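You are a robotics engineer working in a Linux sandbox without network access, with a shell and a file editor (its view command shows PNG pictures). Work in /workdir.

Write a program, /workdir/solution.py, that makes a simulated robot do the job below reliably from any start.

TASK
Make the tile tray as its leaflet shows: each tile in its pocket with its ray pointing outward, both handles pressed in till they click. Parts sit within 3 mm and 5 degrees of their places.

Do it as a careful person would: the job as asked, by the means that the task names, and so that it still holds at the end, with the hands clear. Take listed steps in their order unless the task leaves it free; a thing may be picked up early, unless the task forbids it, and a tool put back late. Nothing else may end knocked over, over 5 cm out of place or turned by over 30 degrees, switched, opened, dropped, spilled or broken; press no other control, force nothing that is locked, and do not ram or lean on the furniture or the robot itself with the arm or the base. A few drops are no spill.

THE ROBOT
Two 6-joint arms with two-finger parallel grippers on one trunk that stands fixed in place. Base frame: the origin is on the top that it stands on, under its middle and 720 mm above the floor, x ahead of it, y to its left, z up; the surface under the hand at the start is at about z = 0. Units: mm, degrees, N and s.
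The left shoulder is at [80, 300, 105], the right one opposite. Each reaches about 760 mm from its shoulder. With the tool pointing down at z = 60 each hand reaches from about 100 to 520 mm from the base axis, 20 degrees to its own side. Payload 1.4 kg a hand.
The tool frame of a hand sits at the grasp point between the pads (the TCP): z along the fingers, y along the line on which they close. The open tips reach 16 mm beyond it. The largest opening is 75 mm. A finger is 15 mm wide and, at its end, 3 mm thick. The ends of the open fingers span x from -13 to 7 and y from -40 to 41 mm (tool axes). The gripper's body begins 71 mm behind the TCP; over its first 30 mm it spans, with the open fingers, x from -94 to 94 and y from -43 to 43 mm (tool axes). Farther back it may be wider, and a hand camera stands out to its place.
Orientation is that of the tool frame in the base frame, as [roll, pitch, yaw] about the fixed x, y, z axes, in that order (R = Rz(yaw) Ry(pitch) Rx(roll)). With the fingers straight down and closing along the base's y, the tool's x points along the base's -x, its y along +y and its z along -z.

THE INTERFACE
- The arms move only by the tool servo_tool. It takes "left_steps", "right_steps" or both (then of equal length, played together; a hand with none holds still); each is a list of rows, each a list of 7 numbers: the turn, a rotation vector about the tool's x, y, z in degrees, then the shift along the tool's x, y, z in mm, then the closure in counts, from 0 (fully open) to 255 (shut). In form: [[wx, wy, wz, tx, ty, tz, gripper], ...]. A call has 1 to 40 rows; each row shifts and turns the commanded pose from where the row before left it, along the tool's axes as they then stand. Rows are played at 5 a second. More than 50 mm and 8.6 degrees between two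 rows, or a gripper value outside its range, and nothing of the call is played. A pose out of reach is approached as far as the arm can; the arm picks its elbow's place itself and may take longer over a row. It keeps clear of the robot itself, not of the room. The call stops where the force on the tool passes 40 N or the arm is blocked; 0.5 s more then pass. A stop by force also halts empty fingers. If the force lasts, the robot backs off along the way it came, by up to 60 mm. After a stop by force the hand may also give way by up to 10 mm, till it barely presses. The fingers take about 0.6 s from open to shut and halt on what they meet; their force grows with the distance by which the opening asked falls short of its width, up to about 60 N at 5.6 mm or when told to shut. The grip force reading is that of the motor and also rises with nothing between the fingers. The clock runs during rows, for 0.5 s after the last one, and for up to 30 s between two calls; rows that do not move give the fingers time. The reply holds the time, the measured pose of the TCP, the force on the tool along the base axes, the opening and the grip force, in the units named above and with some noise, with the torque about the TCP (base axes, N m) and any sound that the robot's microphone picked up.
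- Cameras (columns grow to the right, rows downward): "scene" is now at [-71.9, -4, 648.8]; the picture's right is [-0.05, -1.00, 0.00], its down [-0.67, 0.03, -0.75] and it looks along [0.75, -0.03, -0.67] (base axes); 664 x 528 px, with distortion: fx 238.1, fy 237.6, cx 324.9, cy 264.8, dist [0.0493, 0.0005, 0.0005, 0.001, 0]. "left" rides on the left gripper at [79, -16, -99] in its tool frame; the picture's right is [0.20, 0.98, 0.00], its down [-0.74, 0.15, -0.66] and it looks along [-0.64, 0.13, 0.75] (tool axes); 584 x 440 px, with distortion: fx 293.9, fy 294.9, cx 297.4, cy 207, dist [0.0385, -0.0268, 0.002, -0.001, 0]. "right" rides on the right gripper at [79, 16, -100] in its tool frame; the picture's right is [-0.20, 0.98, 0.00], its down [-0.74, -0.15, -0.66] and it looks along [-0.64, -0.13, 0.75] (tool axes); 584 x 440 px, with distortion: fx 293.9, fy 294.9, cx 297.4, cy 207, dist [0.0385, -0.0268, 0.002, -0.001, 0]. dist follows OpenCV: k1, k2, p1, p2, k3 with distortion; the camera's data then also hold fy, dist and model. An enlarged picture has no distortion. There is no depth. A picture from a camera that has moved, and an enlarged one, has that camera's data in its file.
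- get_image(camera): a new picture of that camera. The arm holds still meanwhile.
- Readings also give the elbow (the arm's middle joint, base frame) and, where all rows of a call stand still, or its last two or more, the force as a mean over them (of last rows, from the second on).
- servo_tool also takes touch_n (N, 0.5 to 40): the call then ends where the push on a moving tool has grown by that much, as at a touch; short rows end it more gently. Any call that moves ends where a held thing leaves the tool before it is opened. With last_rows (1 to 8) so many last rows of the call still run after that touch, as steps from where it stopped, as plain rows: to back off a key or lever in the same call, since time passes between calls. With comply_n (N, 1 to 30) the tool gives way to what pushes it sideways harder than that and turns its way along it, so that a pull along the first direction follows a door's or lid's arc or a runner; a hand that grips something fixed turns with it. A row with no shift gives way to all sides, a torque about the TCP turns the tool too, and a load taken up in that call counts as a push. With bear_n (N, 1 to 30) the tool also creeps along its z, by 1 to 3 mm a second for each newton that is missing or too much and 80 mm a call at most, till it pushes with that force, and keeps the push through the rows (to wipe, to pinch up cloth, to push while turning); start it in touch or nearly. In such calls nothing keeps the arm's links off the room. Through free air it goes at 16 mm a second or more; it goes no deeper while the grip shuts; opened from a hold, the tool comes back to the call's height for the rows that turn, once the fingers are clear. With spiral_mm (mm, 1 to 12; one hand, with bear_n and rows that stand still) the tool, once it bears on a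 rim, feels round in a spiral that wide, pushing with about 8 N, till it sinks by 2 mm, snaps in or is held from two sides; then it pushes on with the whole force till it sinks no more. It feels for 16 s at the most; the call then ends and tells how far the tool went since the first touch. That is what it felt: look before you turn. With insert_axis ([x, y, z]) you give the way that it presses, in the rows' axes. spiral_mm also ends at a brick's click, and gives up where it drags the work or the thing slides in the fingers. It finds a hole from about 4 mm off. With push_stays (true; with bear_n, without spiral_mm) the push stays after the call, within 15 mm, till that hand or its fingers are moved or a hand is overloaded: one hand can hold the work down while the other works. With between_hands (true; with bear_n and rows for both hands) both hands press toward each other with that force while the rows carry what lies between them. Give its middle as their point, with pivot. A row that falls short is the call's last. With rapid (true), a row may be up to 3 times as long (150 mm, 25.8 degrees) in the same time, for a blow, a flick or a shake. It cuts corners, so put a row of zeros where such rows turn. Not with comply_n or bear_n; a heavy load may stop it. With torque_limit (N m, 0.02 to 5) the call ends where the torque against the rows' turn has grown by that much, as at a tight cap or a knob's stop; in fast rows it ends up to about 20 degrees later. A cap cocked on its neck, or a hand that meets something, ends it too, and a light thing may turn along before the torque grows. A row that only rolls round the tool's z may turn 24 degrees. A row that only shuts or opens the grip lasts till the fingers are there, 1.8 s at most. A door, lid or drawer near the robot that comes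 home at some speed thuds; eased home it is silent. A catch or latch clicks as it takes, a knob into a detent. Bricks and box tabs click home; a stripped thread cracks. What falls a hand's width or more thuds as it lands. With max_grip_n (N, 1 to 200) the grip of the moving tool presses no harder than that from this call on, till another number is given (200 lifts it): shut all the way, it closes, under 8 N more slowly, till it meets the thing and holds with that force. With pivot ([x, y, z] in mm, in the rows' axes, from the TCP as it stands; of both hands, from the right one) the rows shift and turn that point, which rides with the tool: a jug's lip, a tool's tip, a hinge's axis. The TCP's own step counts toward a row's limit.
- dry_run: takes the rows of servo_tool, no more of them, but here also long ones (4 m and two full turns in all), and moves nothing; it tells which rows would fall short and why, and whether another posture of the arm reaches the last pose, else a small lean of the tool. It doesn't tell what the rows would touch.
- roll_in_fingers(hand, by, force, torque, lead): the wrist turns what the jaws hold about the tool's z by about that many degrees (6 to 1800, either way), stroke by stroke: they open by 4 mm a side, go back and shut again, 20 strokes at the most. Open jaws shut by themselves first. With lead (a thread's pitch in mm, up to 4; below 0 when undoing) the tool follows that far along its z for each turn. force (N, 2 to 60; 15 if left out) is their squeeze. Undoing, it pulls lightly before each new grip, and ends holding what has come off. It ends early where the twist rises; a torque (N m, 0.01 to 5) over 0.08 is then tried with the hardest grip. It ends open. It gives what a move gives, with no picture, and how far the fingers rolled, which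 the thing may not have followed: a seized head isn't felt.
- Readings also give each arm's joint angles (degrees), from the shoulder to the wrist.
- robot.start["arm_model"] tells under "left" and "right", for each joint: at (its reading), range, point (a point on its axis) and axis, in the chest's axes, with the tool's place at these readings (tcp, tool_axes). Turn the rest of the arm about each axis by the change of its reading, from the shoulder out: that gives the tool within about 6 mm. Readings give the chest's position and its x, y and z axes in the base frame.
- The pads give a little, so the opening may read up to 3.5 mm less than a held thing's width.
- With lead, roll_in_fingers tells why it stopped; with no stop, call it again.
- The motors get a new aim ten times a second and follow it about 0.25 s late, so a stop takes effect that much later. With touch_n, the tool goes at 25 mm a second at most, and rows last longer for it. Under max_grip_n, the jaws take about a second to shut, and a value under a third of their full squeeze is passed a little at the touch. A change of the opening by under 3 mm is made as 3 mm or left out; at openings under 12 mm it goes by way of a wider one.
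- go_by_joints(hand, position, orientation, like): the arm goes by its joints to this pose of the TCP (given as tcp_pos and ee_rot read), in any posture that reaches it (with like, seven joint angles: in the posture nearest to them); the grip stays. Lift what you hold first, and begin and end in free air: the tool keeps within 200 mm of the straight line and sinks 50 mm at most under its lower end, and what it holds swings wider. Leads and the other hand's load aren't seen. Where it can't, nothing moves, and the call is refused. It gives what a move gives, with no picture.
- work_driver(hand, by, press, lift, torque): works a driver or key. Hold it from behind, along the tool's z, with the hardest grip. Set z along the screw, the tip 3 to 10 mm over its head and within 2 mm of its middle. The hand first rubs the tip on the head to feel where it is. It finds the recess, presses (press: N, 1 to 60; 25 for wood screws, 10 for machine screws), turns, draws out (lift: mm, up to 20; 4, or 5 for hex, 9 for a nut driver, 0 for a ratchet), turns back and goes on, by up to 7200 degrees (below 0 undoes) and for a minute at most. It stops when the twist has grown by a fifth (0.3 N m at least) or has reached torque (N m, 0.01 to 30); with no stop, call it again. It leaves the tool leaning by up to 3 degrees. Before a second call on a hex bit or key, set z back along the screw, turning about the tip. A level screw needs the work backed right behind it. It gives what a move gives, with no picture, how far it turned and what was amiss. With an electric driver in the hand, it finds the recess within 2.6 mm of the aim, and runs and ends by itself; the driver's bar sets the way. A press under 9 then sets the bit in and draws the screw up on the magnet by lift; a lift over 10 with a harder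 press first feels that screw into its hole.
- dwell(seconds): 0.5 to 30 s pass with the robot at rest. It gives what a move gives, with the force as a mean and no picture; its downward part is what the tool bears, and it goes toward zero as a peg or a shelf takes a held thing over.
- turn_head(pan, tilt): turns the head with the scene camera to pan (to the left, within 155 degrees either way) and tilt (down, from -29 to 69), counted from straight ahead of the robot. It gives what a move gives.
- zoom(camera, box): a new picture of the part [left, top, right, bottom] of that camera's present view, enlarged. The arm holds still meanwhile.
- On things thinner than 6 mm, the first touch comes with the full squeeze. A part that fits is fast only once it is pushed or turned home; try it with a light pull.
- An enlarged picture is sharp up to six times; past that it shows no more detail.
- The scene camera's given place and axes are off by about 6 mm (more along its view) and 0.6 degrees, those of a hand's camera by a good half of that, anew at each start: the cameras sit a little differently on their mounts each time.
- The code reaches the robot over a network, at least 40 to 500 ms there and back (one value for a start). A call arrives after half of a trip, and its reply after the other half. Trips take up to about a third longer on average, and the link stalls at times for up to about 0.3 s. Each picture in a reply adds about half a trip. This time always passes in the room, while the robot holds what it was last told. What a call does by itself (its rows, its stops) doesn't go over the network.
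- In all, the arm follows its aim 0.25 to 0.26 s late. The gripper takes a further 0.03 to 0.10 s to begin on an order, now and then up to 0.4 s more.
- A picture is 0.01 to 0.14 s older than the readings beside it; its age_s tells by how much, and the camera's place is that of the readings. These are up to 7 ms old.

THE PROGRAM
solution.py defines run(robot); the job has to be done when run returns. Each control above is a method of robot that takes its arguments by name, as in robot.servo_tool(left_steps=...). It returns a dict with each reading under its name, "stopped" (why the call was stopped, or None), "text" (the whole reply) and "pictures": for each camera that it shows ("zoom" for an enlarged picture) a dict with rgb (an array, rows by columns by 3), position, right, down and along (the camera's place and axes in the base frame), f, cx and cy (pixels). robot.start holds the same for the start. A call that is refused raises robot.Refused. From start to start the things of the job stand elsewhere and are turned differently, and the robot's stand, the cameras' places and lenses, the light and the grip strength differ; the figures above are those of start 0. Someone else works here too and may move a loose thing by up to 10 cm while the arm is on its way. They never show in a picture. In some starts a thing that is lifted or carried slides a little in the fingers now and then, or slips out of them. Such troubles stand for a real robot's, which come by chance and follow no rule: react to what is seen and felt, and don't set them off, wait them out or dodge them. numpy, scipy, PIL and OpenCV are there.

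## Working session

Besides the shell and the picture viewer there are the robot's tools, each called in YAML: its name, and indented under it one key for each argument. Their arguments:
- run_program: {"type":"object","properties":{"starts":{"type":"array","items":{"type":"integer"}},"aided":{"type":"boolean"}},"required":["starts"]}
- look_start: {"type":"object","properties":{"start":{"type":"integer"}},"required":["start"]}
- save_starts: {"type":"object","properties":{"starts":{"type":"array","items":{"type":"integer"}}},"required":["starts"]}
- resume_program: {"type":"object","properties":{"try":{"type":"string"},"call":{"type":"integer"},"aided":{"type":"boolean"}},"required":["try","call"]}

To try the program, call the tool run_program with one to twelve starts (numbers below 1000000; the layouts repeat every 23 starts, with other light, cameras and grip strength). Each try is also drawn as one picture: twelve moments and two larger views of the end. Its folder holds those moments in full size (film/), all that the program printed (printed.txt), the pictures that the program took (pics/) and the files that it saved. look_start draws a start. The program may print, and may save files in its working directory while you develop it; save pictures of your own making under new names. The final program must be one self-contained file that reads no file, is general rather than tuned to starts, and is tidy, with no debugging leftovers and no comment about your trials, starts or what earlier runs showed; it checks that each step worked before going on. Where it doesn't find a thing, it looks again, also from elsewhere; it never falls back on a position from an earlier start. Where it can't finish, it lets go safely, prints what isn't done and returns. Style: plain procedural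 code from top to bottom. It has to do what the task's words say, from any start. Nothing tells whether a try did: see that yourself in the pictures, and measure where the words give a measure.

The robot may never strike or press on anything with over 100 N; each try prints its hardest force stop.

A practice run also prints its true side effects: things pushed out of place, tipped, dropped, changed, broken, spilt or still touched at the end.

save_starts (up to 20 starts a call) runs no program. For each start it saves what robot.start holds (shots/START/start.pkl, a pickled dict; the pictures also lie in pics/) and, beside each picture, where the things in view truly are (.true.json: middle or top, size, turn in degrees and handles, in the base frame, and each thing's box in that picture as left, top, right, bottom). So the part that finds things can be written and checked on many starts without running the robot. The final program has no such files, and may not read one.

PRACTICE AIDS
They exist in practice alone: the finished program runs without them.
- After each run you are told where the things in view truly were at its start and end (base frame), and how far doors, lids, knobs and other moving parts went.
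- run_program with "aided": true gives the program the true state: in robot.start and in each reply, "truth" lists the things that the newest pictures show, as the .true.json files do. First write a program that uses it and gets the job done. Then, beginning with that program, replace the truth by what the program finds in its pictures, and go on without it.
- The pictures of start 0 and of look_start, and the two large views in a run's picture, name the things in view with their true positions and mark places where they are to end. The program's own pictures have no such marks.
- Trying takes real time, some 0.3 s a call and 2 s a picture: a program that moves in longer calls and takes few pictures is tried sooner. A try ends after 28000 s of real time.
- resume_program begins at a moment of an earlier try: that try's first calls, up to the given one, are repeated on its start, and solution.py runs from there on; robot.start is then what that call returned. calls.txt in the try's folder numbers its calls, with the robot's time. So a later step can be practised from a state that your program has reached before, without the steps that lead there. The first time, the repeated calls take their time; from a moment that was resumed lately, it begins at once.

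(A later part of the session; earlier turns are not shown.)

```bash
cd /workdir/dev; cat p1_geo.py p2_see.py p3_parts.py
```

```text
import cv2
import numpy as np
from numpy.linalg import inv, norm
from scipy.optimize import least_squares
from scipy.spatial.transform import Rotation


def shift(x=0.0, y=0.0, z=0.0):
    T = np.eye(4)
    T[:3, 3] = x, y, z
    return T


def turn(x=0.0, y=0.0, z=0.0):
    """The rotation with this rotation vector, in degrees."""
    T = np.eye(4)
    T[:3, :3] = cv2.Rodrigues(np.radians([x, y, z], dtype=float))[0]
    return T


def rotvec(T):
    return Rotation.from_matrix(T[:3, :3]).as_rotvec(degrees=True)


def nudge(T, d):
    """T shifted by d[:3] and turned about its own origin by d[3:], along the base axes."""
    N = turn(*d[3:]) @ T
    N[:3, 3] = T[:3, 3] + d[:3]
    return N


def gap_to(A, B):
    """The nudge that takes A to B."""
    return np.r_[B[:3, 3] - A[:3, 3], rotvec(B @ inv(A))]


def apply(T, points):
    return np.asarray(points, float) @ T[:3, :3].T + T[:3, 3]


def yaw_of(T):
    return np.degrees(np.arctan2(T[1, 0], T[0, 0]))


def tilt_of(T):
    return np.degrees(np.arccos(np.clip(T[2, 2], -1, 1)))


def make_view(pic):
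    pose = shift(*pic['position'])
    u, _, v = np.linalg.svd(np.array([pic['right'], pic['down'], pic['along']]).T)
    pose[:3, :3] = u @ v
    return dict(rgb=np.asarray(pic['rgb'], np.float32), pose=pose, dist=pic.get('dist', [0] * 5),
                hidden=np.zeros(pic['rgb'].shape[:2], np.uint8),
                f=np.array([pic['f'], pic.get('fy', pic['f'])]), c=np.array([pic['cx'], pic['cy']]))


def project(view, points):
    P = apply(inv(view['pose']), points)
    depth = np.maximum(P[..., 2], 1.0)
    x, y = np.clip(P[..., 0] / depth, -2, 2), np.clip(P[..., 1] / depth, -2, 2)
    k1, k2, p1, p2 = view['dist'][:4]
    r = np.minimum(x * x + y * y, 2.0)
    s = 1 + k1 * r + k2 * r * r
    uv = np.stack([x * s + 2 * p1 * x * y + p2 * (r + 2 * x * x), y * s + p1 * (r + 2 * y * y) + 2 * p2 * x * y], -1)
    return uv * view['f'] + view['c']


def sample(image, uv):
    uv = np.ascontiguousarray(uv, np.float32)
    return cv2.remap(image, uv, None, cv2.INTER_LINEAR, borderMode=cv2.BORDER_REPLICATE)


def shown(view, uv):
    """Which of a grid of pixels lie in the picture and clear of the hand's own fingers."""
    height, width = view['hidden'].shape
    inside = (uv > 3).all(-1) & (uv[..., 0] < width - 4) & (uv[..., 1] < height - 4)
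    return inside & (sample(view['hidden'], uv) == 0)


def strip(start, end, count, channel=0):
    """Outline samples along a prism between two cross-sections. Seen from the camera, the outside is to the right of the way from start to end."""
    start, end = (np.resize(np.array(s, float), (16, 3)) for s in (start, end))
    return [(start + (end - start) * s, end - start, channel) for s in (np.arange(count) + 0.5) / count]


def outline(strips):
    return tuple(np.array(part) for part in zip(*strips))


def blocked(view, points, boxes):
    """Which points lie behind one of the boxes (pose, half size); a box around the camera hides nothing."""
    hidden = np.zeros(len(points), bool)
    for pose, half in boxes:
        eye = apply(inv(pose), view['pose'][:3, 3])
        ray = apply(inv(pose), points) - eye + 1e-9
        a, b = (-np.array(half) - eye) / ray, (np.array(half) - eye) / ray
        near, far = np.minimum(a, b).max(1), np.maximum(a, b).min(1)
        hidden |= (near < far) & (near < 1) & (near > 0)
    return hidden


def silhouette(view, model, pose, boxes):
    """The visible outline points of a model: in its own frame, in the picture, their outward normals and channels."""
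    sections, ways, channel = model
    uv = project(view, apply(pose, sections))
    along = project(view, apply(pose, sections.mean(1) + 0.01 * ways.mean(1))) - project(view, apply(pose, sections.mean(1)))
    pick = np.arange(len(uv)), (uv[..., 1] * along[:, :1] - uv[..., 0] * along[:, 1:]).argmax(1)
    points, uv = sections[pick], uv[pick]
    along = project(view, apply(pose, points + 0.01 * ways[pick])) - uv
    normal = along[:, ::-1] * [-1, 1] / (norm(along, axis=1, keepdims=True) + 1e-9)
    seen = shown(view, uv[None])[0] & ~blocked(view, apply(pose, points), boxes)
    return points[seen], uv[seen], normal[seen], channel[seen]


def find_edges(images, uv, normal, channel, reach):
    """For each outline point: how far along its normal the nearest strong edge lies (pixels), and its strength."""
    steps = np.arange(-int(reach) - 2, int(reach) + 3)
    slope = np.zeros((len(uv), len(steps) - 2))
    for k in np.unique(channel):
        mine = channel == k
        profile = sample(images[k], uv[mine, None] + steps[:, None] * normal[mine, None])
        drop = profile[:, :-2] - profile[:, 2:]
        slope[mine] = norm(drop, axis=2) if drop.ndim == 3 else drop
    peak = (slope[:, 1:-1] >= slope[:, :-2]) & (slope[:, 1:-1] > slope[:, 2:])
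    best = (peak * np.maximum(slope[:, 1:-1], 0) / (1 + (steps[2:-2] / reach) ** 2)).argmax(1)
    a, b, c = (slope[np.arange(len(uv)), best + i] for i in range(3))
    found = peak[np.arange(len(uv)), best] & (b > 0)
    return steps[best + 2] + found * 0.5 * (c - a) / np.maximum(2 * b - a - c, 1e-6), b * found


def fit(views, model, pose, reaches, spread=(10, 10, 10, 5, 5, 5), boxes=lambda pose: (), slack=(0.01, 0.01)):
    """Move a model's outline onto the edges of the views, given as (view, feature images).

    Each round looks for edges within one of the reaches (mm). The spread says how far off the pose may be, the slack
    by how much all edges of a channel may seem to lie outside the model. Returns the pose and the share of points on an edge."""
    guess, prior = pose, np.diag(1 / np.r_[spread, slack] ** 2)
    for reach in reaches:
        rows, misses, weights, widths = [], [], [], []
        for view, images in views:
            points, uv, normal, channel = silhouette(view, model, pose, boxes(pose))
            if len(points) < 4:
                continue
            scale = view['f'][0] / norm(apply(pose, points) - view['pose'][:3, 3], axis=1)
            width = max(reach * scale.mean(), 1.5)
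            miss, strength = find_edges(images, uv, normal, channel, width)
            moved = project(view, np.array([apply(nudge(pose, d), points) for d in np.eye(6) * 0.01]))
            rows.append(np.c_[((moved - uv) * normal).sum(2).T * 100, np.eye(2)[channel] * scale[:, None]])
            misses.append(miss)
            weights.append(np.clip(strength, 0, 1) ** 2)
            widths.append(np.full(len(miss), width))
        if not rows:
            return guess, 0.0
        J, miss, weight, width = (np.concatenate(v) for v in (rows, misses, weights, widths))
        step = np.zeros(8)
        for tight in (1.0, 0.5, 0.3, 0.3):
            w = weight / (1 + ((miss - J @ step) / (tight * width)) ** 2) ** 2 / (0.5 * width) ** 2
            step = np.linalg.solve(J.T @ (J * w[:, None]) + prior, J.T @ (w * miss) + prior @ np.r_[gap_to(pose, guess), 0, 0])
        pose = nudge(pose, step[:6])
    return pose, np.mean((np.abs(miss - J @ step) < 0.6 * width) & (weight > 0.2))


def slide(view, images, model, pose, reach, boxes=()):
    """The pose shifted across the view, by up to reach mm, to where its outline meets the most edges."""
    points, uv, normal, channel = silhouette(view, model, pose, boxes)
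    if len(points) < 4:
        return pose
    depth = apply(inv(view['pose']), apply(pose, points))[:, 2].mean()
    pixel = view['f'][0] / depth
    grid = np.stack(np.meshgrid(*[np.arange(-reach, reach + 1, 1.5)] * 2), -1).reshape(-1, 2)
    score = np.zeros(len(grid))
    for k in np.unique(channel):
        soft = cv2.GaussianBlur(images[k], (0, 0), max(0.8 * pixel, 0.7))
        at, way = uv[channel == k] + grid[:, None] * pixel, normal[channel == k] * max(1.2 * pixel, 1)
        drop = sample(soft, at - way) - sample(soft, at + way)
        score += np.clip(norm(drop, axis=2) if drop.ndim == 3 else drop, -1.5, 1.5).sum(1)
    return shift(*(view['pose'][:3, :2] @ grid[score.argmax()])) @ pose


POCKETS = {'yellow': (0, 0), 'blue': (1, 0), 'orange': (-1, 0), 'green': (0, 1), 'pink': (0, -1),
           'teal': (1, 1), 'purple': (1, -1), 'white': (-1, 1), 'red': (-1, -1)}
BODY_COLOURS = {'yellow': (0.95, 0.44, 0.05), 'blue': (0.18, 0.39, 0.70), 'orange': (0.96, 0.48, 0.09),
                'green': (0.24, 0.56, 0.25), 'pink': (1.00, 0.58, 0.65), 'teal': (0.07, 0.52, 0.48),
                'purple': (0.47, 0.25, 0.57), 'white': (1.00, 0.96, 0.86), 'red': (0.82, 0.18, 0.14)}
PITCH = 53.0
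TRAY_TOP = 24.0
TILE_PROUD = 5.4
BAR, BAR_ROUND, POST_X = (48, 6, 6), 2.6, 36
POST = ((-7, 3.8), (-26.5, 5.45), (-28.5, 2.9), (-33, 2.9))
HANDLE_ROLLS = (0, 180, 65, 90, 115, -65, -90, -115)
RINGS = (3.5, 7.8, 11.0, 15.7, 19.2)
RAYS = {1: [(-23, 24), (-14.0, 24), (-20.5, 12.7), (20.2, 0), (-20.5, -12.7), (-14.0, -24), (-23, -24)],
        2: [(-24, -10.0), (16.4, 16.4), (-10.0, -24), (-24, -24)]}


def kind_of(name):
    """0 for the middle tile, 1 for an edge tile, 2 for a corner tile."""
    return int(np.abs(POCKETS[name]).sum())


def ray_turn(name):
    """From a tile's own frame (its top face, lying as in the finished tray) to the frame of its pattern."""
    x, y = POCKETS[name]
    return turn(z=np.degrees(np.arctan2(y, x)) - 45 * (kind_of(name) == 2))


def circle(x, y, z, radius, count, channel, outward=True):
    strips = []
    for angle in np.arange(count) * 360 / count:
        Q = shift(x, y, z) @ turn(z=angle)
        ends = apply(Q, [(radius, -0.1, 0)]), apply(Q, [(radius, 0.1, 0)])
        strips += strip(*(ends if outward else ends[::-1]), 1, channel)
    return strips


def rail(quarter, section, start, end, count):
    """Outline along y of a cross-section given in x and z, turned by so many quarter turns."""
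    return strip(*(apply(turn(z=90 * quarter), [(x, y, z) for x, z in section]) for y in (start, end)), count)


def tray_outline():
    strips = []
    for k in range(4):
        far, wide = (114, 91) if k % 2 else (91, 114)
        strips += rail(k, [(far, 0), (far, -14)], 34 - wide, wide - 34, 24)
        for mid in (-PITCH, 0, PITCH):
            strips += rail(k, [(77.9, 0), (77.9, -4.6)], mid + 22, mid - 22, 7)
            strips += rail(k, [(28.2, -4.6), (28.2, -2), (26.5, -0.3)], mid - 22, mid + 22, 7)
            strips += rail(k, [(24.8, -4.6), (24.8, -2), (26.5, -0.3)], mid + 22, mid - 22, 7)
        strips += circle(36 * (-1) ** k, 98 * (-1) ** (k // 2), 0, 3.4, 12, 0)
    return outline(strips)


def tile_outline(kind):
    edge = [(23.3 + 0.7 * np.cos(a), z + 0.7 * np.sin(a) * s) for z, s in ((-0.7, 1), (-9.3, -1)) for a in (0, 0.5, 1, 1.57)]
    strips = [s for k in range(4) for s in rail(k, edge, -21, 21, 18) + rail(k, [(23.6, -0.3)], -21, 21, 12)]
    if kind == 0:
        for i, radius in enumerate(RINGS[1:]):
            strips += circle(0, 0, 0, radius, 14, 1, i % 2 == 0)
    else:
        for a, b in zip(RAYS[kind], RAYS[kind][1:]):
            a, b = np.r_[a, 0], np.r_[b, 0]
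            if max(abs(a + b)) < 46.5:
                strips += strip([b + 0.1 * (a - b)], [a + 0.1 * (b - a)], int(norm(b - a) / 2.2), 1)
    return outline(strips)


def tile_pattern(kind):
    """A tile's face at 1 mm a pixel, x along the columns: +1 where it is yellow, -1 where it must not be."""
    x, y = np.meshgrid(np.arange(-32.0, 33), np.arange(-32.0, 33))
    edge = np.maximum(abs(x), abs(y))
    if kind == 0:
        yellow = np.searchsorted(RINGS, np.hypot(x, y)) % 2
    else:
        yellow = cv2.fillPoly(np.zeros(x.shape, np.uint8), [np.int32((np.array(RAYS[kind]) + 32) * 16)], 1, shift=4)
    return np.where(edge <= 23, 2.0 * yellow - 1, -0.5 * (edge > 25) * (edge < 29)).astype(np.float32)


def finger_outline(gap):
    strips = []
    for side in (1, -1):
        for a, b, count in (((7, 5.8, -2), (7, 2.85, 14.5), 14), ((6.9, 2.1, 15.7), (6.9, 0.5, 15.7), 3),
                            ((5.5, 0, 16), (-2.6, 0, 16), 8), ((-5.4, 0, 14.5), (-16.5, 0, 2), 14)):
            strips += strip(*[[(x, side * (gap / 2 + y), z)] for x, y, z in (a, b)[::side]], count)
    return outline(strips)


def handle_outline():
    """The handle's frame lies in the middle of its bar, x along the bar and the pins towards -z."""
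    angles = np.radians([90 * k + a for k in range(4) for a in (0, 30, 60, 90)])
    corners = np.repeat([(1, 1), (-1, 1), (-1, -1), (1, -1)], 4, 0)
    across, lengthwise = (corners * (np.array(half) - BAR_ROUND) + BAR_ROUND * np.c_[np.cos(angles), np.sin(angles)]
                          for half in (BAR[1:], BAR[:2]))
    prisms = [([np.insert(across, 0, x, 1) for x in (-43, 43)], 22, 0)]
    prisms += [([np.insert(lengthwise, axis, d, 1) for d in (-3, 3)], 4, 0) for axis in (1, 2)]
    angles = np.arange(16) * np.pi / 8
    for x in (-POST_X, POST_X):
        rings = [np.c_[x + r * np.cos(angles), r * np.sin(angles), np.full(16, z)] for z, r in POST]
        prisms += [(rings[:2], 9, 1), (rings[2:], 3, 1)]
    return outline([s for (a, b), count, channel in prisms for s in strip(a, b, count, channel) + strip(b, a, count, channel)])


TRAY = tray_outline()
HANDLE = handle_outline()
TILES = [tile_outline(kind) for kind in range(3)]
PATTERNS = [tile_pattern(kind) for kind in range(3)]


def ramp(value, start, end):
    return np.clip((value - start) / (end - start), 0, 1)


def features(view, name):
    """Pictures derived from a view: in some a clear edge is a step of about one, others say from 0 to 1 what is there."""
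    if name not in view:
        rgb = cv2.GaussianBlur(view['rgb'], (0, 0), 0.8)
        r, g, b = rgb.transpose(2, 0, 1)
        top = rgb.max(2) + 4
        level = cv2.GaussianBlur(top, (0, 0), 6) + 6
        brass = (g - b) / (r + g + 8) * 20
        view[name] = {
            'dark': lambda: -(r + g) / level * 3.5,
            'black': lambda: -top / level * 10,
            'colour': lambda: rgb / level[..., None] * 9,
            'tint': lambda: np.dstack([(rgb - rgb.mean(2, keepdims=True)) * 16, rgb.mean(2) * 4]) / level[..., None],
            'yellow': lambda: np.maximum(np.minimum(r, g) - b, 0) / level * 8,
            'green': lambda: g / level * 14,
            'brass': lambda: brass,
            'is yellow': lambda: ramp((np.minimum(r, g) - b) / top, 0.45, 0.6),
            'is brass': lambda: ramp(brass, 4.0, 4.9) * ramp(g / (r + 1), 0.4, 0.46),
            'is wood': lambda: ramp(brass, 1.2, 1.9) * ramp(brass, 5.4, 4.6) * ramp(g / (r + 1), 0.95, 0.87),
            'is dark': lambda: ramp(top / np.median(top), 0.85, 0.7),
            'is white': lambda: ramp(top / np.median(top), 1.05, 1.25) * ramp(rgb.min(2) / top, 0.65, 0.75),
        }[name]()
    return view[name]


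def plan_view(view, image, low, high, z, step):
    """An image as seen from above on the level z; x runs along the columns. Also tells what the view shows of it."""
    x, y = np.meshgrid(np.arange(low[0], high[0], step), np.arange(low[1], high[1], step))
    uv = project(view, np.dstack([x, y, np.full(x.shape, z)]))
    return sample(image, uv), shown(view, uv)


def tile_guesses(view, kind, near, radius):
    """Poses, level and leaning, at which a tile's pattern matches the yellow near a point; the best come first."""
    step, size = 1.0, 81
    low = np.array(near[:2]) - radius - step * (size // 2)
    area = low, 2 * np.array(near[:2]) - low + 1, near[2], step
    yellow, seen = plan_view(view, features(view, 'is yellow'), *area)
    if kind == 0:
        green, _ = plan_view(view, view['rgb'][..., 1], *area)
        yellow += np.clip(8 * (green / (cv2.GaussianBlur(green, (0, 0), 3) + 1) - 1), -1, 1)
    yellow = cv2.GaussianBlur(np.where(seen, yellow, 0.25).astype(np.float32), (0, 0), 0.8)
    sight = near - view['pose'][:3, 3]
    flatten = np.c_[np.eye(2), -sight[:2] / sight[2]]
    guesses = []
    for lean in [np.eye(4)] + [turn(15 * np.cos(a), 15 * np.sin(a)) for a in np.arange(8) * np.pi / 4]:
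        turned = []
        for yaw in range(0, 360 if kind else 90, 10):
            R = lean @ turn(z=yaw)
            A = flatten @ R[:3, :2] / step
            T = cv2.warpAffine(PATTERNS[kind], np.c_[A, size // 2 - A @ [32, 32]], (size, size))
            T = np.where(T > 0, T / T[T > 0].sum(), -T / T[T < 0].sum())
            _, score, _, at = cv2.minMaxLoc(cv2.matchTemplate(yellow, T, cv2.TM_CCORR))
            turned.append((score, shift(*(low + step * (np.array(at) + size // 2)), near[2]) @ R))
        guesses.append(max(turned, key=lambda g: g[0]))
    guesses = guesses[:1] + sorted(guesses[1:], key=lambda g: -g[0])[:3]
    return [pose for score, pose in guesses if score > 0.35]


def tile_face(view, kind, pose, boxes):
    """The colours that a view shows on a tile's face at a pose of its pattern: where it should be yellow, and elsewhere."""
    y, x = np.nonzero(abs(cv2.blur(PATTERNS[kind], (3, 3))) > 0.95)
    points = apply(pose, np.c_[x - 32, y - 32, 0 * x])
    uv = project(view, points)[None]
    seen = shown(view, uv)[0] & ~blocked(view, points, boxes)
    rgb, ray = sample(view['rgb'], uv)[0], PATTERNS[kind][y, x] > 0
    return rgb[seen & ray], rgb[seen & ~ray]


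def yellowness(rgb):
    return (rgb[:, :2].min(1) - rgb[:, 2]) / (rgb.max(1) + 4)


def tile_images(view, kind):
    """The features for a tile's edges and for its pattern; the rings of the middle tile are sharpest in the green channel."""
    return [features(view, 'tint'), features(view, 'yellow' if kind else 'green')]


def fit_tile(view, kind, guesses, spread, boxes=(), reaches=(3, 2, 1.5, 1, 0.7, 0.5)):
    """The best fit of a tile's pattern from these guesses, as its quality (2 at best) and its pose."""
    found = [(0.0, None)]
    for guess in guesses:
        pose, share = fit([(view, tile_images(view, kind))], TILES[kind], guess, reaches, spread, lambda _: boxes, (0.03, 0.3))
        ray, body = tile_face(view, kind, pose, boxes)
        if min(len(ray), len(body)) > 80:
            rgb = np.vstack([ray, body])
            match = np.corrcoef(yellowness(rgb) if kind else rgb[:, 1], np.arange(len(rgb)) < len(ray))[0, 1]
            found.append((share + match if min(share, match) > 0.5 else 0.0, pose))
    return max(found, key=lambda tile: tile[0])


def tile_name(view, kind, pose, boxes):
    """The tile of a kind whose colours a view shows at a pose of its pattern, or None."""
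    ray, body = tile_face(view, kind, pose, boxes)
    hue = np.median(body, 0) / (norm(np.median(body, 0)) + 1)
    off, name = min((norm(hue - np.divide(colour, norm(colour))), name)
                    for name, colour in BODY_COLOURS.items() if kind_of(name) == kind)
    return name if off < 0.3 and np.percentile(yellowness(ray), 75) > 0.4 else None


def find_tile(view, kind, near, radius, spread, boxes=(), guesses=()):
    """The best tile of a kind near a point, as (quality, name, pose), or None."""
    quality, pose = fit_tile(view, kind, [*guesses, *tile_guesses(view, kind, np.array(near, float), radius)], spread, boxes)
    name = tile_name(view, kind, pose, boxes) if quality else None
    return (quality, name, pose @ inv(ray_turn(name))) if name else None


def back_project(view, uv, z):
    """The point on the level z that a pixel shows."""
    ray = view['pose'][:3, :3] @ np.r_[(uv - view['c']) / view['f'], 1]
    return view['pose'][:3, 3] + ray * (z - view['pose'][2, 3]) / min(ray[2], -1e-3)


def corners(box):
    pose, half = box
    return apply(pose, np.array(np.meshgrid(*[(-1, 1)] * 3)).reshape(3, -1).T * half)


def cover(view, bodies):
    """A mask of the convex bodies, each given by its points."""
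    mask = np.zeros(view['rgb'].shape[:2], np.uint8)
    for points in bodies:
        cv2.fillConvexPoly(mask, cv2.convexHull(np.int32(np.round(project(view, points)))), 1)
    return mask


def over_tray(point):
    return (abs(apply(inv(room['tray']), point)[:2]) < (91, 114)).all()


def spots(view, mask, smallest, largest):
    """Where the patches of a mask lie whose area, in square mm, is in this range; the largest comes first."""
    _, _, stats, middles = cv2.connectedComponentsWithStats(mask.astype(np.uint8))
    found = []
    for area, uv in zip(stats[1:, cv2.CC_STAT_AREA], middles[1:]):
        point = back_project(view, uv, TRAY_TOP + 10)
        point = point if over_tray(point) else back_project(view, uv, 18)
        area = area * (norm(point - view['pose'][:3, 3]) / view['f'][0]) ** 2
        if smallest < area < largest:
            found.append((area, point))
    return [point for _, point in sorted(found, key=lambda f: -f[0])]


def fit_handle(views, pose, reaches, spread, boxes=()):
    """Fit a handle's pose. Returns it with the quality of the match, which is about 2 at best."""
    pose, share = fit([(view, [features(view, 'colour'), features(view, 'brass')]) for view in views], HANDLE, pose,
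                      reaches, spread, lambda at: [(at, (46, 4.5, 4.5)), *boxes], (0.3, 0.3))
    return pose, share + handle_face(views, pose, boxes)


def handle_face(views, pose, boxes=()):
    """How well the views show brass at the posts and wood at the bar of a handle at this pose, from 0 to 1."""
    posts = apply(pose, [(x, 0, z) for x in (-POST_X, POST_X) for z in np.arange(-8, -27, -2)])
    bar = apply(pose, [(x, 0, 0) for x in np.arange(-45, 46, 5)])
    brass, wood = [], []
    for view in views:
        for points, hiding, feature, found in ((posts, [(pose, BAR)], 'is brass', brass), (bar, [], 'is wood', wood)):
            uv = project(view, points)
            seen = shown(view, uv[None])[0] & ~blocked(view, points, [*hiding, *boxes])
            found += list(sample(features(view, feature), uv[None])[0][seen])
    return (np.mean(brass) if len(brass) > 2 else 0.7) * np.mean(wood) if len(wood) > 3 else 0.0


def handle_guesses(view, near, radius, boxes):
    """Poses of handles that put their posts on two brass patches near a point, those that match best first."""
    brass = (features(view, 'is brass') > 0.5) & (cover(view, map(corners, boxes)) + view['hidden'] == 0)
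    posts = [point for point in spots(view, brass, 25, 420) if norm(point[:2] - near[:2]) < radius + 50]
    guesses = []
    for i, a in enumerate(posts):
        for b in posts[:i]:
            if 56 < norm(b - a) < 90:
                middle = shift(*(a + b) / 2) @ turn(z=np.degrees(np.arctan2(*(b - a)[1::-1])))
                poses = [middle @ turn(x=roll) @ shift(z=19) for roll in HANDLE_ROLLS]
                scored = sorted(((handle_face([view], pose), pose) for pose in poses), key=lambda g: -g[0])
                guesses += [guess for guess in scored[:6] if guess[0] > 0.3]
    return [pose for _, pose in sorted(guesses, key=lambda g: -g[0])]


def find_handles(views, guesses, boxes):
    """The distinct handles that fit the views from these guesses, as (quality, pose), the best first."""
    found = []
    for guess in guesses:
        pose, _ = fit_handle(views, guess, (5, 4, 3), (8, 8, 8, 12, 12, 12), boxes)
        pose, quality = fit_handle(views, pose, (2, 1.5, 1, 0.7), (6, 6, 6, 8, 8, 8), boxes)
        if quality > 1.15:
            found.append((quality, pose))
    return distinct(found)


def posts_middle(pose):
    return apply(pose, (0, 0, -19))


def distinct(handles):
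    kept = []
    for quality, pose in sorted(handles, key=lambda h: -h[0]):
        if all(norm(posts_middle(pose) - posts_middle(other)) > 25 for _, other in kept):
            kept.append((quality, pose))
    return kept


def find_shape(views, feature, z, rectangles, yaws, avoid=None):
    """The pose on the level z at which rectangles (x, y, half x, half y, weight) best match a feature, and the score."""
    step, low, high, size = 4, (-100, -850), (950, 900), 131
    total = count = 0
    for view in views:
        image, seen = plan_view(view, features(view, feature), low, high, z, step)
        total, count = total + (image - 0.5) * seen, count + seen
    plan = (total / np.maximum(count, 1)).astype(np.float32)
    if avoid is not None:
        cv2.fillConvexPoly(plan, cv2.convexHull(np.int32((corners(avoid)[:, :2] - low) / step)), -0.5)
    grid = np.dstack([*np.meshgrid(*[(np.arange(size) - size // 2) * step] * 2), np.zeros((size, size))])
    found = []
    for yaw in yaws:
        x, y, _ = apply(turn(z=-yaw), grid).transpose(2, 0, 1)
        pattern = np.zeros((size, size), np.float32)
        for cx, cy, dx, dy, weight in rectangles:
            pattern[(abs(x - cx) < dx) & (abs(y - cy) < dy)] = weight
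        _, score, _, at = cv2.minMaxLoc(cv2.matchTemplate(plan, pattern / abs(pattern).sum() * 2, cv2.TM_CCORR))
        found.append((shift(*(low + step * (np.array(at) + size // 2)), z) @ turn(z=yaw), score))
    return max(found, key=lambda f: f[1])


def pocket(name):
    """A tile's place in the tray's frame, a little off the square outer walls."""
    return shift(*np.multiply(POCKETS[name], PITCH - 0.6), TILE_PROUD)


def filled_tray(names):
    """The outline of the tray and of the patterns on the named tiles in it."""
    strips = list(zip(*TRAY))
    for name in names:
        T = shift(z=0.1) @ pocket(name) @ ray_turn(name)
        strips += [(apply(T, section), way @ T[:3, :3].T, 1) for section, way, channel in zip(*TILES[kind_of(name)]) if channel]
    return outline(strips)


def fit_tray(view, pose, tiles, boxes):
    """The tray's pose, a few mm from the given one at most, and the share of its outline that matches. The tiles in it
    help to find it, and the boxes that hide it move along with it."""
    pair, model = (view, [features(view, 'dark'), features(view, 'yellow')]), filled_tray(tiles)

    def hiding(at):
        return [(at @ inv(pose) @ box, half) for box, half in boxes]

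    guesses = [pose] + [slide(*pair, model, guess, 9, hiding(guess)) for guess in (shift(z=dz) @ pose for dz in (0, -4, 4))]
    seen, share = max((fit([pair], model, guess, (3, 2, 1.5, 1.2), (3, 3, 3, 0.6, 0.6, 0.6), hiding, (0.01, 0.3))
                       for guess in guesses), key=lambda found: found[1])
    return fit([pair], TRAY, seen, (1, 0.7, 0.7), (0.4, 0.4, 0.4, 0.15, 0.15, 0.15), hiding)[0], share


def find_tray(view, pose, boxes=()):
    """As fit_tray, but for a tray that may be centimetres and degrees from the given pose."""
    pair, best = (view, [features(view, 'dark')]), (pose, 0.0)
    for dz, yaw in [(dz, yaw) for yaw in (0, -3, 3) for dz in (0, -10, 10)]:
        guess = slide(*pair, TRAY, nudge(pose, np.array([0, 0, dz, 0, 0, yaw])), 24, boxes)
        best = max(best, fit([pair], TRAY, guess, (8, 6, 4, 3, 2, 1.5, 1, 1), boxes=lambda _: boxes), key=lambda f: f[1])
        if best[1] > 0.75:
            break
    return best
```

```bash
cd /workdir/dev; cat p4_arm.py p5_survey.py p6_move.py
```

```text
SIDES = {'left': 1, 'right': -1}
LOW, HIGH = np.array([-145, -88, 2, -88, -88, -118]), np.array([145, 118, 175, 88, 88, 118])
FRICTION = np.array([0.2, 0.38, 0.33, 0.22, 0.26, 0.23])
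WIDEST = 74.9
FINGER = np.array([(16, -4.1, 2.6), (2, -17, 5.1), (-10, -29, 8.5), (-40, -66, 24), (-66, -94, 34)])
BODY = ((shift(-44, 0, -86), (51, 50, 16)), (shift(82, 0, -106), (20, 34, 20)), (shift(-44, 0, -190), (48, 48, 50)))

link = {}
arms = {}


def shoulder(hand):
    return np.array([60, 300 * SIDES[hand], 105.1])


def forward(hand, q):
    """The tool's pose at these joint angles: swing, shoulder, elbow, wrist pitch, wrist lean and roll."""
    return (shift(*shoulder(hand)) @ turn(z=q[0]) @ shift(20) @ turn(y=q[1]) @ shift(z=264) @ turn(y=q[2] - 90)
            @ shift(245, 0, 60) @ turn(y=q[3] - 90) @ shift(z=-74) @ turn(x=q[4]) @ turn(z=q[5])
            @ shift(-44, 0, -166.3) @ turn(y=180))


def inverse(hand, T, longest=516):
    """The joint angles for a tool pose, which is drawn in if it takes more than the longest span from shoulder to wrist."""
    wrist = apply(T, (-44, 0, -166.3)) - shoulder(hand)
    swing = np.degrees(np.arctan2(wrist[1], wrist[0]))
    R = turn(z=-swing) @ T @ turn(y=180)
    pitch, lean, roll = np.arctan2(R[0, 2], R[2, 2]), -np.arcsin(np.clip(R[1, 2], -1, 1)), np.arctan2(R[1, 0], R[1, 1])
    out, up = np.hypot(*wrist[:2]) - 20 + 74 * np.sin(pitch), wrist[2] + 74 * np.cos(pitch)
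    upper, fore = 264, np.hypot(245, 60)
    span = np.clip(np.hypot(out, up), 20, longest)
    raised = np.arctan2(out, up) - np.arccos((upper ** 2 + span ** 2 - fore ** 2) / (2 * upper * span))
    elbow = np.pi - np.arccos((upper ** 2 + fore ** 2 - span ** 2) / (2 * upper * fore)) + np.arctan2(60, 245)
    return np.r_[swing, np.degrees([raised, elbow, pitch - raised - elbow + np.pi, lean, roll])]


def pose_at(hand, q):
    """The tool's true pose at these joint readings, as far as the arm's errors are known."""
    error = arms[hand]['error']
    return shift(*error[6:9]) @ forward(hand, q + error[:6])


def joints_for(hand, T):
    error = arms[hand]['error']
    return inverse(hand, shift(*-error[6:9]) @ T, 511) - error[:6]


def margin(hand, T):
    """By how many degrees a tool pose is within the arm's range; a stretched elbow and nearness to the foot count too."""
    q = joints_for(hand, T)
    tool_out, camera_out = norm(apply(T, [(0, 0, 0), (79, 0, -99)])[:, :2] - shoulder(hand)[:2], axis=1)
    return min((q - LOW).min(), (HIGH - q).min(), q[2] + arms[hand]['error'][2] - 33, tool_out - 132, camera_out - 86)


def read_pose(hand):
    T = shift(*link['reply'][hand + '_tcp_pos'])
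    T[:3, :3] = Rotation.from_euler('xyz', link['reply'][hand + '_ee_rot'], degrees=True).as_matrix()
    return T


def joints(hand):
    return inverse(hand, read_pose(hand))


def tool(hand):
    return pose_at(hand, joints(hand))


def finger_gap(hand):
    return link['reply'][hand + '_finger_gap']


def take_stock(hand):
    """Go on from the measured pose."""
    arms[hand].update(aim=read_pose(hand), goal=joints(hand), lead=np.zeros(6), bias=np.zeros(6))


def restate(hand):
    """Command the measured pose outright, so that the next steps start from a known one."""
    take_stock(hand)
    reply = link['reply']
    try:
        link['reply'] = link['robot'].go_by_joints(hand=hand, position=reply[hand + '_tcp_pos'], orientation=reply[hand + '_ee_rot'],
                                                   like=reply[hand + '_joint angles'])
    except link['robot'].Refused:
        pass


def connect(robot):
    link.update(robot=robot, reply=robot.start, heard='')
    for hand in SIDES:
        arms[hand] = dict(error=np.zeros(12), mount=np.eye(4), opening=WIDEST, holds=None,
                          camera=inv(read_pose(hand)) @ make_view(robot.start['pictures'][hand])['pose'])
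        take_stock(hand)


def send(hand, steps, **options):
    """Play steps, each a move in the tool's frame. Returns whether they all were played."""
    closure = float(np.clip(255 * (1 - arms[hand]['opening'] / WIDEST), 0, 255))
    rows = [[*map(float, rotvec(step)), *map(float, step[:3, 3]), closure] for step in steps]
    for first in range(0, len(rows), 40):
        try:
            reply = link['reply'] = link['robot'].servo_tool(**{hand + '_steps': rows[first:first + 40]}, **options)
            link['heard'] += ''.join(line for line in reply['text'].splitlines() if line.startswith('heard'))
            played = not reply['stopped'] and 'out of reach' not in reply['text']
        except link['robot'].Refused:
            played = False
        if not played:
            for each in SIDES:
                restate(each)
            return False
    return True


def play(hand, path, learn=0.6):
    """Run the arm along joint angles. Each joint is led by its friction and by its lag, which is learnt from the moves
    through free air. Returns whether the arm got to the end."""
    arm, steps = arms[hand], []
    for q in [*path, path[-1]]:
        arm['lead'] = np.where(abs(q - arm['goal']) > 0.02, FRICTION * np.sign(q - arm['goal']), arm['lead'])
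        led = np.clip(q + arm['lead'] + arm['bias'], LOW + 0.5, HIGH - 0.5)
        steps.append(inv(arm['aim']) @ forward(hand, led))
        arm.update(aim=forward(hand, led), goal=q)
    if not send(hand, steps):
        return False
    if learn and abs(led - joints(hand)).max() > 4:
        restate(hand)
        return False
    arm['bias'] = np.clip(arm['bias'] + learn * (arm['goal'] - joints(hand)), -2, 2)
    return True


def set_grip(hand, opening):
    arms[hand]['opening'] = opening
    send(hand, [np.eye(4)])


def leg(hand, start, end, pace):
    """Joint angles from one set to another, easing in and out, with the tool going about pace mm a row at most."""
    probes = [forward(hand, start + (end - start) * s) for s in (0, 0.25, 0.5, 0.75, 1)]
    gaps = np.array([gap_to(a, b) for a, b in zip(probes, probes[1:])])
    length = 4 * max(norm(gaps[:, :3], axis=1).max() / pace, norm(gaps[:, 3:], axis=1).max() / 6.5)
    speeds = np.ones(int(np.ceil(length)) + 1)
    speeds[[0, -1]] = 0.5
    return [start + (end - start) * s for s in np.cumsum(speeds) / speeds.sum()]


def straight(hand, start, end, pace):
    """Joint angles that take the tool along a straight line from one pose to another."""
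    gap = gap_to(start, end)
    count = int(np.ceil(max(norm(gap[:3]) / pace, norm(gap[3:]) / 5, 1)))
    return [joints_for(hand, nudge(start, gap * s)) for s in np.arange(1, count + 1) / count]


def glide(hand, *poses, pace=10, learn=0.6):
    """Move the tool in straight lines through poses."""
    poses = [pose_at(hand, arms[hand]['goal']), *poses]
    return play(hand, [q for a, b in zip(poses, poses[1:]) for q in straight(hand, a, b, pace)], learn)


def settle(hand, T, tolerance, back=(0, 0, 14)):
    """Bring the tool to a pose within a tolerance (mm). As the joints stick on small steps, each try backs off by the
    given vector and comes in again the same way. Returns whether it got there."""
    q, behind = joints_for(hand, T), shift(*back) @ T
    run_up = joints_for(hand, behind) - q
    run_up = np.maximum(abs(run_up), 1.2) * np.where(abs(run_up) < 0.15, (1, -1, 1, 1, -1, 1), np.sign(run_up))
    for learn in (0.8, 0.6, 0.5, 0.4, 0.4, 0.4, 0.4, 0.4):
        path = straight(hand, pose_at(hand, arms[hand]['goal']), behind, 12)
        if not play(hand, path + [q + run_up * share for share in (1, 0.65, 0.3, 0)], learn):
            return False
        off = gap_to(T, tool(hand))
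        if norm(off[:2]) < tolerance and abs(off[2]) < 1.5 and norm(off[3:]) < max(tolerance, 0.8):
            return True
    return norm(off[:3]) < 3


def finger_rings(opening):
    """Cross-sections of both fingers in the tool's frame, from the tips back."""
    return np.array([[[(x, side * (opening / 2 + y), z) for x, y in ((7, 0), (7, thick), (back, min(thick, 6)), (back, 0))]
                      for z, back, thick in FINGER] for side in (1, -1)])


def hand_points(opening):
    rings = finger_rings(opening)
    rings = np.concatenate([rings, (rings[:, :, :2] + rings[:, :, :1:-1]) / 2], 2)
    between = [rings[:, :-1] + (rings[:, 1:] - rings[:, :-1]) * s for s in (0, 0.33, 0.67)]
    return np.vstack([np.reshape(between, (-1, 3)), rings[:, -1].reshape(-1, 3), *map(corners, BODY)])


def look(hand, at=None, radius=0):
    """A view from a hand's camera; with a point given, enlarged to show that radius around it."""
    arm = arms[hand]
    if at is None:
        view = make_view(link['robot'].get_image(camera=hand)['pictures'][hand])
    else:
        lens = dict(make_view(link['robot'].start['pictures'][hand]), pose=tool(hand) @ arm['mount'] @ arm['camera'])
        size = np.array(lens['rgb'].shape[1::-1])
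        half = np.clip(lens['f'][0] * radius / apply(inv(lens['pose']), at)[2], 40, size[1] / 2 - 1) * size / size[1]
        middle = np.clip(project(lens, at), half, size - half)
        box = [int(v) for v in (*(middle - half), *(middle + half))]
        view = make_view(link['robot'].zoom(camera=hand, box=box)['pictures']['zoom'])
    view.update(hand=hand, joints=joints(hand), gap=finger_gap(hand), camera=inv(read_pose(hand)) @ view['pose'])
    return place_view(view)


def place_view(view):
    """Set a hand's view where the calibrated arm puts it, and mask the hand's own fingers."""
    hand = view['hand']
    view['pose'] = arms[hand]['mount'] @ view['camera']
    rings = finger_rings(view['gap'])
    mask = cover(view, [rings[side, i:i + 2].reshape(-1, 3) for side in (0, 1) for i in range(4)] + [corners(BODY[0])])
    view['hidden'] = cv2.dilate(mask, np.ones((int(view['f'][0] / 45),) * 2))
    view['pose'] = pose_at(hand, view['joints']) @ view['pose']
    return view


room = {}
parts = {}
placed = set()
HANDLES = ('first handle', 'second handle')
HEAD_TURNS = ((12, 54), (42, 47), (-28, 52))


def part_boxes(name, pose):
    if name in POCKETS:
        return [(pose @ shift(z=-5), (24, 24, 5))]
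    return [(pose, BAR)] + [(pose @ shift(x, 0, -21), (5, 5, 15)) for x in (-POST_X, POST_X)]


def loose_boxes(skip=(), grow=0.0):
    return [(at, np.add(half, (grow, grow, 0))) for name, pose in parts.items() if name not in skip
            for at, half in part_boxes(name, pose)]


def work_board():
    return room['tray'] @ shift(45, 98, -19), (155, 225, 5)


def tray_box(pose):
    return pose @ shift(z=-7), (91, 114, 7)


def obstacles(skip=()):
    """Boxes, as (pose, half size), for all that a hand could meet."""
    tray = room['tray']
    boxes = [(shift(z=-50), (2000, 2000, 50)), work_board(), tray_box(tray),
             (tray @ shift(z=-9), (100, 123, 5)), (room['leaflet'] @ turn(y=20) @ shift(10, 0, 140), (10, 215, 145))]
    boxes += [(tray @ shift(160, y, -8.5), (11.5, 47.5, 5.5)) for y in (83, -57)]
    boxes += [(shift(650, edge + side * 100), (400, 100, 1000)) for edge, side in zip(room['table edges'], (-1, 1))]
    if 'parts board' in room:
        boxes.append((room['parts board'] @ shift(z=-5), (150, 150, 5)))
    return boxes + loose_boxes(skip)


def table_edges(views):
    """How far the table reaches to the right and to the left. Furniture stands beyond."""
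    plans = [plan_view(view, view['rgb'], (380, -900), (680, 1000), 0, 5) for view in views]
    hues = np.concatenate([rgb / (norm(rgb, axis=2, keepdims=True) + 1) for rgb, _ in plans], 1)
    seen = np.hstack([seen for _, seen in plans])
    cloth = np.median(hues[seen & (hues[..., 0] < np.percentile(hues[seen, 0], 40))], 0)
    rows = np.nonzero((seen & (norm(hues - cloth, axis=2) < 0.04)).sum(1) > np.maximum(0.3 * seen.sum(1), 8))[0]
    return -900 + 5 * rows.min(), -900 + 5 * rows.max()


def map_room(views):
    """Find the tray, the table, the parts board and the leaflet. The level tray also corrects the head camera's pose.
    Returns whether the views show the tray."""
    frame = [(0, 0, 103, 126, -1), (0, 0, 91, 114, 1), (0, 0, 78, 78, -0.5)]
    guess, _ = find_shape(views, 'is dark', TRAY_TOP, frame, range(-30, 31, 5))
    view = min(views, key=lambda view: norm(project(view, guess[:3, 3]) - view['c']))
    seen, share = find_tray(view, guess)
    if share < 0.5:
        return False
    room['tray'] = shift(*guess[:2, 3], TRAY_TOP) @ turn(z=rotvec(seen)[2])
    room['head fix'] = inv(view['pose']) @ room['tray'] @ inv(seen) @ view['pose']
    for view in views:
        view['pose'] = view['pose'] @ room['head fix']
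    room['table edges'] = table_edges(views)
    board, score = find_shape(views, 'is wood', 10, [(0, 0, 170, 170, -1), (0, 0, 150, 150, 1), (0, 0, 130, 130, 0.2)],
                              range(-44, 46, 2), work_board())
    if score > 0.3:
        room['parts board'] = board
    room['leaflet'], _ = find_shape(views, 'is white', 0, [(0, 0, 24, 240, -1), (12, 0, 12, 210, 1)], range(-30, 31, 2))
    return True


def on_table(point):
    """Whether a point seen on the table is in front of the leaflet's picture and within the arms' range."""
    x, y, _ = apply(inv(room['leaflet']), point)
    return (x < 0 or abs(y) > 290) and 100 < point[0] < 680 and room['table edges'][0] < point[1] < room['table edges'][1]


def find_parts(views, known=()):
    """The tiles, by name, and the handles that views show apart from the known boxes, each as (quality, pose)."""
    tiles, handles = {}, []
    for view in views:
        boxes = list(known)
        yellow = (features(view, 'is yellow') > 0.5) & (cover(view, map(corners, boxes)) + view['hidden'] == 0)
        for point in filter(on_table, spots(view, yellow, 120, 2600)):
            if not blocked(view, point[None] - (0, 0, 25), boxes)[0]:
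                found = [tile for tile in (find_tile(view, kind, point, 18, (6, 6, 5, 8, 8, 10)) for kind in range(3)) if tile]
                if found:
                    quality, name, pose = max(found, key=lambda tile: tile[0])
                    boxes.append((pose @ shift(z=-5), (25, 25, 6)))
                    tiles[name] = max(tiles.get(name, (0, None)), (quality, pose), key=lambda tile: tile[0])
        guesses = [pose for pose in handle_guesses(view, np.zeros(2), 1000, boxes) if on_table(pose[:3, 3])]
        handles += find_handles([view], guesses[:30], boxes)
    return tiles, distinct(handles)


def part_points(name):
    """Points on a part's surface, in its own frame."""
    if name in POCKETS:
        return np.array([(x, y, z) for x in (-23, -12, 0, 12, 23) for y in (-23, -12, 0, 12, 23) for z in (0, -10)
                         if 23 in (abs(x), abs(y))], float)
    around = np.array([(np.cos(a), np.sin(a)) for a in np.arange(8) * np.pi / 4])
    return np.vstack([np.c_[np.full(8, x), 6 * around] for x in np.linspace(-46, 46, 9)]
                     + [np.c_[x + r * around[:, 0], r * around[:, 1], np.full(8, z)]
                        for x in (-POST_X, POST_X) for z, r in ((-16, 4.5), (-27, 5.4), (-36, 1.5))])


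def clearance(points, boxes, upright=1.0):
    """The least distance of points from boxes, below zero inside. Upright distance counts so many times."""
    frames, halves = inv(np.array([pose for pose, _ in boxes])), np.array([half for _, half in boxes])
    beyond = abs(points @ frames[:, :3, :3].transpose(0, 2, 1) + frames[:, None, :3, 3]) - halves[:, None]
    beyond *= 1 + (upright - 1) * frames[:, None, :3, 2] ** 2
    return (norm(np.maximum(beyond, 0), axis=2) + np.minimum(beyond.max(2), 0)).min()


def swept_points(hand):
    """Points of a hand and of what it holds, in the tool's frame."""
    points = hand_points(max(finger_gap(hand), arms[hand]['opening']))
    if arms[hand]['holds']:
        name, in_hand = arms[hand]['holds']
        points = np.vstack([points, apply(in_hand, part_points(name))])
    return points


def held_boxes(hand, grow=0.0):
    if not arms[hand]['holds']:
        return []
    name, in_hand = arms[hand]['holds']
    return [(at, np.add(half, grow)) for at, half in part_boxes(name, tool(hand) @ in_hand)]


def hand_boxes(hand, T):
    """Boxes around a hand at a pose and around its fingers."""
    rings = finger_rings(finger_gap(hand))
    slices = [rings[side, i:i + 2].reshape(-1, 3) for side in (0, 1) for i in range(4)]
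    fingers = [(shift(*(points.max(0) + points.min(0)) / 2), np.ptp(points, axis=0) / 2 + 1) for points in slices]
    return [(T @ at, half) for at, half in (*BODY, *fingers)]


def in_the_way(hand):
    """Boxes for all that a hand must keep clear of, the other hand included."""
    return obstacles() + hand_boxes(other(hand), tool(other(hand))) + held_boxes(other(hand))


def lifted(hand, q, z):
    """Joint angles with the tool raised to a height, and drawn in where it would get out of reach."""
    T = pose_at(hand, q)
    rise, inward = max(z - T[2, 3], 0), shoulder(hand)[:2] - T[:2, 3]
    poses = [shift(*inward / norm(inward) * rise * share, rise) @ T for share in (0, 0.5, 1)]
    return joints_for(hand, next((pose for pose in poses if margin(hand, pose) > 1), T))


def travel(hand, T):
    """Take a hand to a pose by the lowest way that is clear."""
    start, end = arms[hand]['goal'], joints_for(hand, T)
    held = arms[hand]['holds']
    points, boxes = swept_points(hand), in_the_way(hand)
    enough = min(14, *(clearance(apply(pose_at(hand, q), points), boxes) - 1 for q in (start, end)))
    ways = []
    for z in (0, 75, 95, 120, 150):
        stops = [start, lifted(hand, start, z), lifted(hand, end, z), end]
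        legs = [(a, b) for a, b in zip(stops, stops[1:]) if abs(a - b).max() > 0.01]
        path = [q for a, b in legs for q in leg(hand, a, b, 28 if held else 38)] or [end]
        probes = [q for a, b in legs for q in leg(hand, a, b, 14)] or [end]
        ways.append((min(clearance(apply(pose_at(hand, q), points), boxes) for q in probes), path))
        if ways[-1][0] >= enough:
            break
    if not play(hand, max(ways, key=lambda way: way[0])[1]):
        glide(hand, pose_at(hand, lifted(hand, joints(hand), tool(hand)[2, 3] + 30)))
        return False
    return True


def resting(hand, out, swing):
    """A pose with the tool pointing down, so far out from the shoulder."""
    return shift(*shoulder(hand)[:2], 130) @ turn(z=swing) @ shift(out) @ turn(y=180)


def swing_to(hand, *poses):
    stops = [arms[hand]['goal'], *(joints_for(hand, T) for T in poses)]
    play(hand, [q for a, b in zip(stops, stops[1:]) for q in leg(hand, a, b, 38)])


def park(hand):
    """Swing an arm, drawn in, out of the head camera's view."""
    swing = {'left': 115, 'right': -85}[hand]
    if not arms[hand].get('parked'):
        drawn_in = resting(hand, 210, arms[hand]['goal'][0])
        if 'tray' in room:
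            travel(hand, drawn_in)
        swing_to(hand, drawn_in, resting(hand, 210, swing), resting(hand, 340 if hand == 'left' else 210, swing))
        arms[hand]['parked'] = True


def stand_by(hand):
    """Bring an arm in front of its shoulder, clear of the other arm's work."""
    if arms[hand].pop('parked', False):
        swing_to(hand, resting(hand, 210, arms[hand]['goal'][0]), resting(hand, 210, 0))
    elif tool(hand)[1, 3] * SIDES[hand] < 280 or tool(hand)[2, 3] < 70:
        travel(hand, resting(hand, 240, 5 * SIDES[hand]))


def other(hand):
    return 'left' if hand == 'right' else 'right'


def use(hand):
    """Give one arm the room in the middle."""
    if not arms[other(hand)].get('parked'):
        stand_by(other(hand))
    if arms[hand].get('parked'):
        stand_by(hand)


def vantage(hand, point, roll, distance, least_tilt=0):
    """A clear pose in which the tool points at a point from about a distance, as upright as the arm allows, or None."""
    swing = np.degrees(np.arctan2(*(point - shoulder(hand))[1::-1]))
    points, boxes = swept_points(hand), in_the_way(hand)
    options = [(abs(tilt) + farther / 2 + abs(less) / 2, tilt, distance + farther, roll * (1 - less / 100))
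               for tilt in range(-20, 61, 10) if tilt >= least_tilt or not least_tilt
               for farther in (0, 20, 50, 90, 140, 200) for less in (0, 30, 60)]
    for _, tilt, far, rolled in sorted(options):
        T = shift(*point) @ turn(z=swing) @ turn(y=-tilt) @ turn(z=rolled) @ turn(y=180) @ shift(z=-far)
        if margin(hand, T) > 5 and clearance(apply(T, points), boxes) > 22:
            return T


def head_views(aside):
    """Enlarged views of the whole table, taken with both arms out of the way."""
    robot, views = link['robot'], []
    for hand in SIDES:
        park(hand)
    lens = robot.start['pictures']['scene']
    middle, half = np.array([lens['cx'], lens['cy']]), lens['f'] * np.array([0.36, 0.288])
    for pan, tilt in HEAD_TURNS:
        link['reply'] = robot.turn_head(pan=pan + aside, tilt=tilt)
        box = [int(v) for v in (*(middle - half), *(middle + half))]
        views.append(make_view(robot.zoom(camera='scene', box=box)['pictures']['zoom']))
        views[-1]['pose'] = views[-1]['pose'] @ room.get('head fix', np.eye(4))
    return views


def find_mount(hand, views):
    """Where a hand's camera sits, from enlarged views of the fingertips against different backgrounds."""
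    view = dict(views[0], pose=np.mean([view['camera'] for view in views], 0), hidden=0 * views[0]['hidden'])
    pairs = [(dict(view, rgb=one['rgb'], pose=one['camera']), [features(one, 'black')]) for one in views]
    images, model = [np.mean([images[0] for _, images in pairs], 0)], finger_outline(views[0]['gap'])
    sight = -view['pose'][:3, 3] / norm(view['pose'][:3, 3])
    guesses = [slide(view, images, model, shift(*sight * depth), 9) for depth in (-8, -4, 0, 4, 8)]
    fingers, share = max((fit(pairs, model, guess, (2, 1.5, 1, 1, 0.6, 0.6), (4, 4, 4, 0.05, 0.05, 0.05)) for guess in guesses),
                         key=lambda found: found[1])
    arms[hand]['mount'] = arms[hand]['seat'] = shift(*-fingers[:3, 3])
    return share > 0.5


def learn_errors(hand, sightings):
    """Fit an arm's joint offsets, the shift of its foot and its camera's turn to (joint readings, true camera pose)."""
    arm = arms[hand]

    def misfit(error):
        arm.update(error=error, mount=turn(*error[9:]) @ arm['seat'])
        gaps = [gap_to(pose_at(hand, view['joints']) @ arm['mount'] @ view['camera'] @ inv(true) @ room['tray'], room['tray'])
                for view, true in sightings]
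        return np.r_[np.ravel(np.divide(gaps, (0.5, 0.5, 0.7, 0.2, 0.2, 0.15))), error / np.repeat((2, 8, 0.4), (6, 3, 3))]

    misfit(least_squares(misfit, arm['error'], loss='soft_l1', diff_step=None, max_nfev=20).x)


CALIBRATION = {'left': ((0, 0, 0, 110, 0), (40, -50, 70, 75, 0), (-30, 60, -70, 75, 0), (50, 60, 0, 70, 25),
                        (-20, -60, -85, 70, 0), (0, 20, 85, 90, 20)),
               'right': ((0, 0, 0, 150, 30), (20, -30, 55, 130, 30), (-20, -30, -55, 130, 30), (-30, -50, 0, 90, 20))}


def calibrate(hand):
    """Learn an arm's errors from views of its own fingertips and of the tray."""
    use(hand)
    tips, views, sightings = [], [], []
    for extra in (0, 40):
        for x, y, roll, distance, tilt in CALIBRATION[hand]:
            pose = vantage(hand, apply(room['tray'], (x, y, 0)), roll, distance + extra, tilt)
            if pose is not None and travel(hand, pose):
                views.append(look(hand, room['tray'][:3, 3], 140))
                if len(tips) < 4 or extra:
                    tips.append(look(hand, apply(tool(hand), (2, 0, 10)), 45))
        mounted = find_mount(hand, tips)
        for view in views:
            seen, share = find_tray(place_view(view), room['tray'], loose_boxes(grow=6))
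            if share > 0.55:
                sightings.append((view, room['tray'] @ inv(seen) @ view['pose']))
                learn_errors(hand, sightings)
        views = []
        if mounted and len(sightings) >= len(CALIBRATION[hand]) - 1:
            return
    if not sightings:
        raise RuntimeError(f'the {hand} hand did not find the tray')
```

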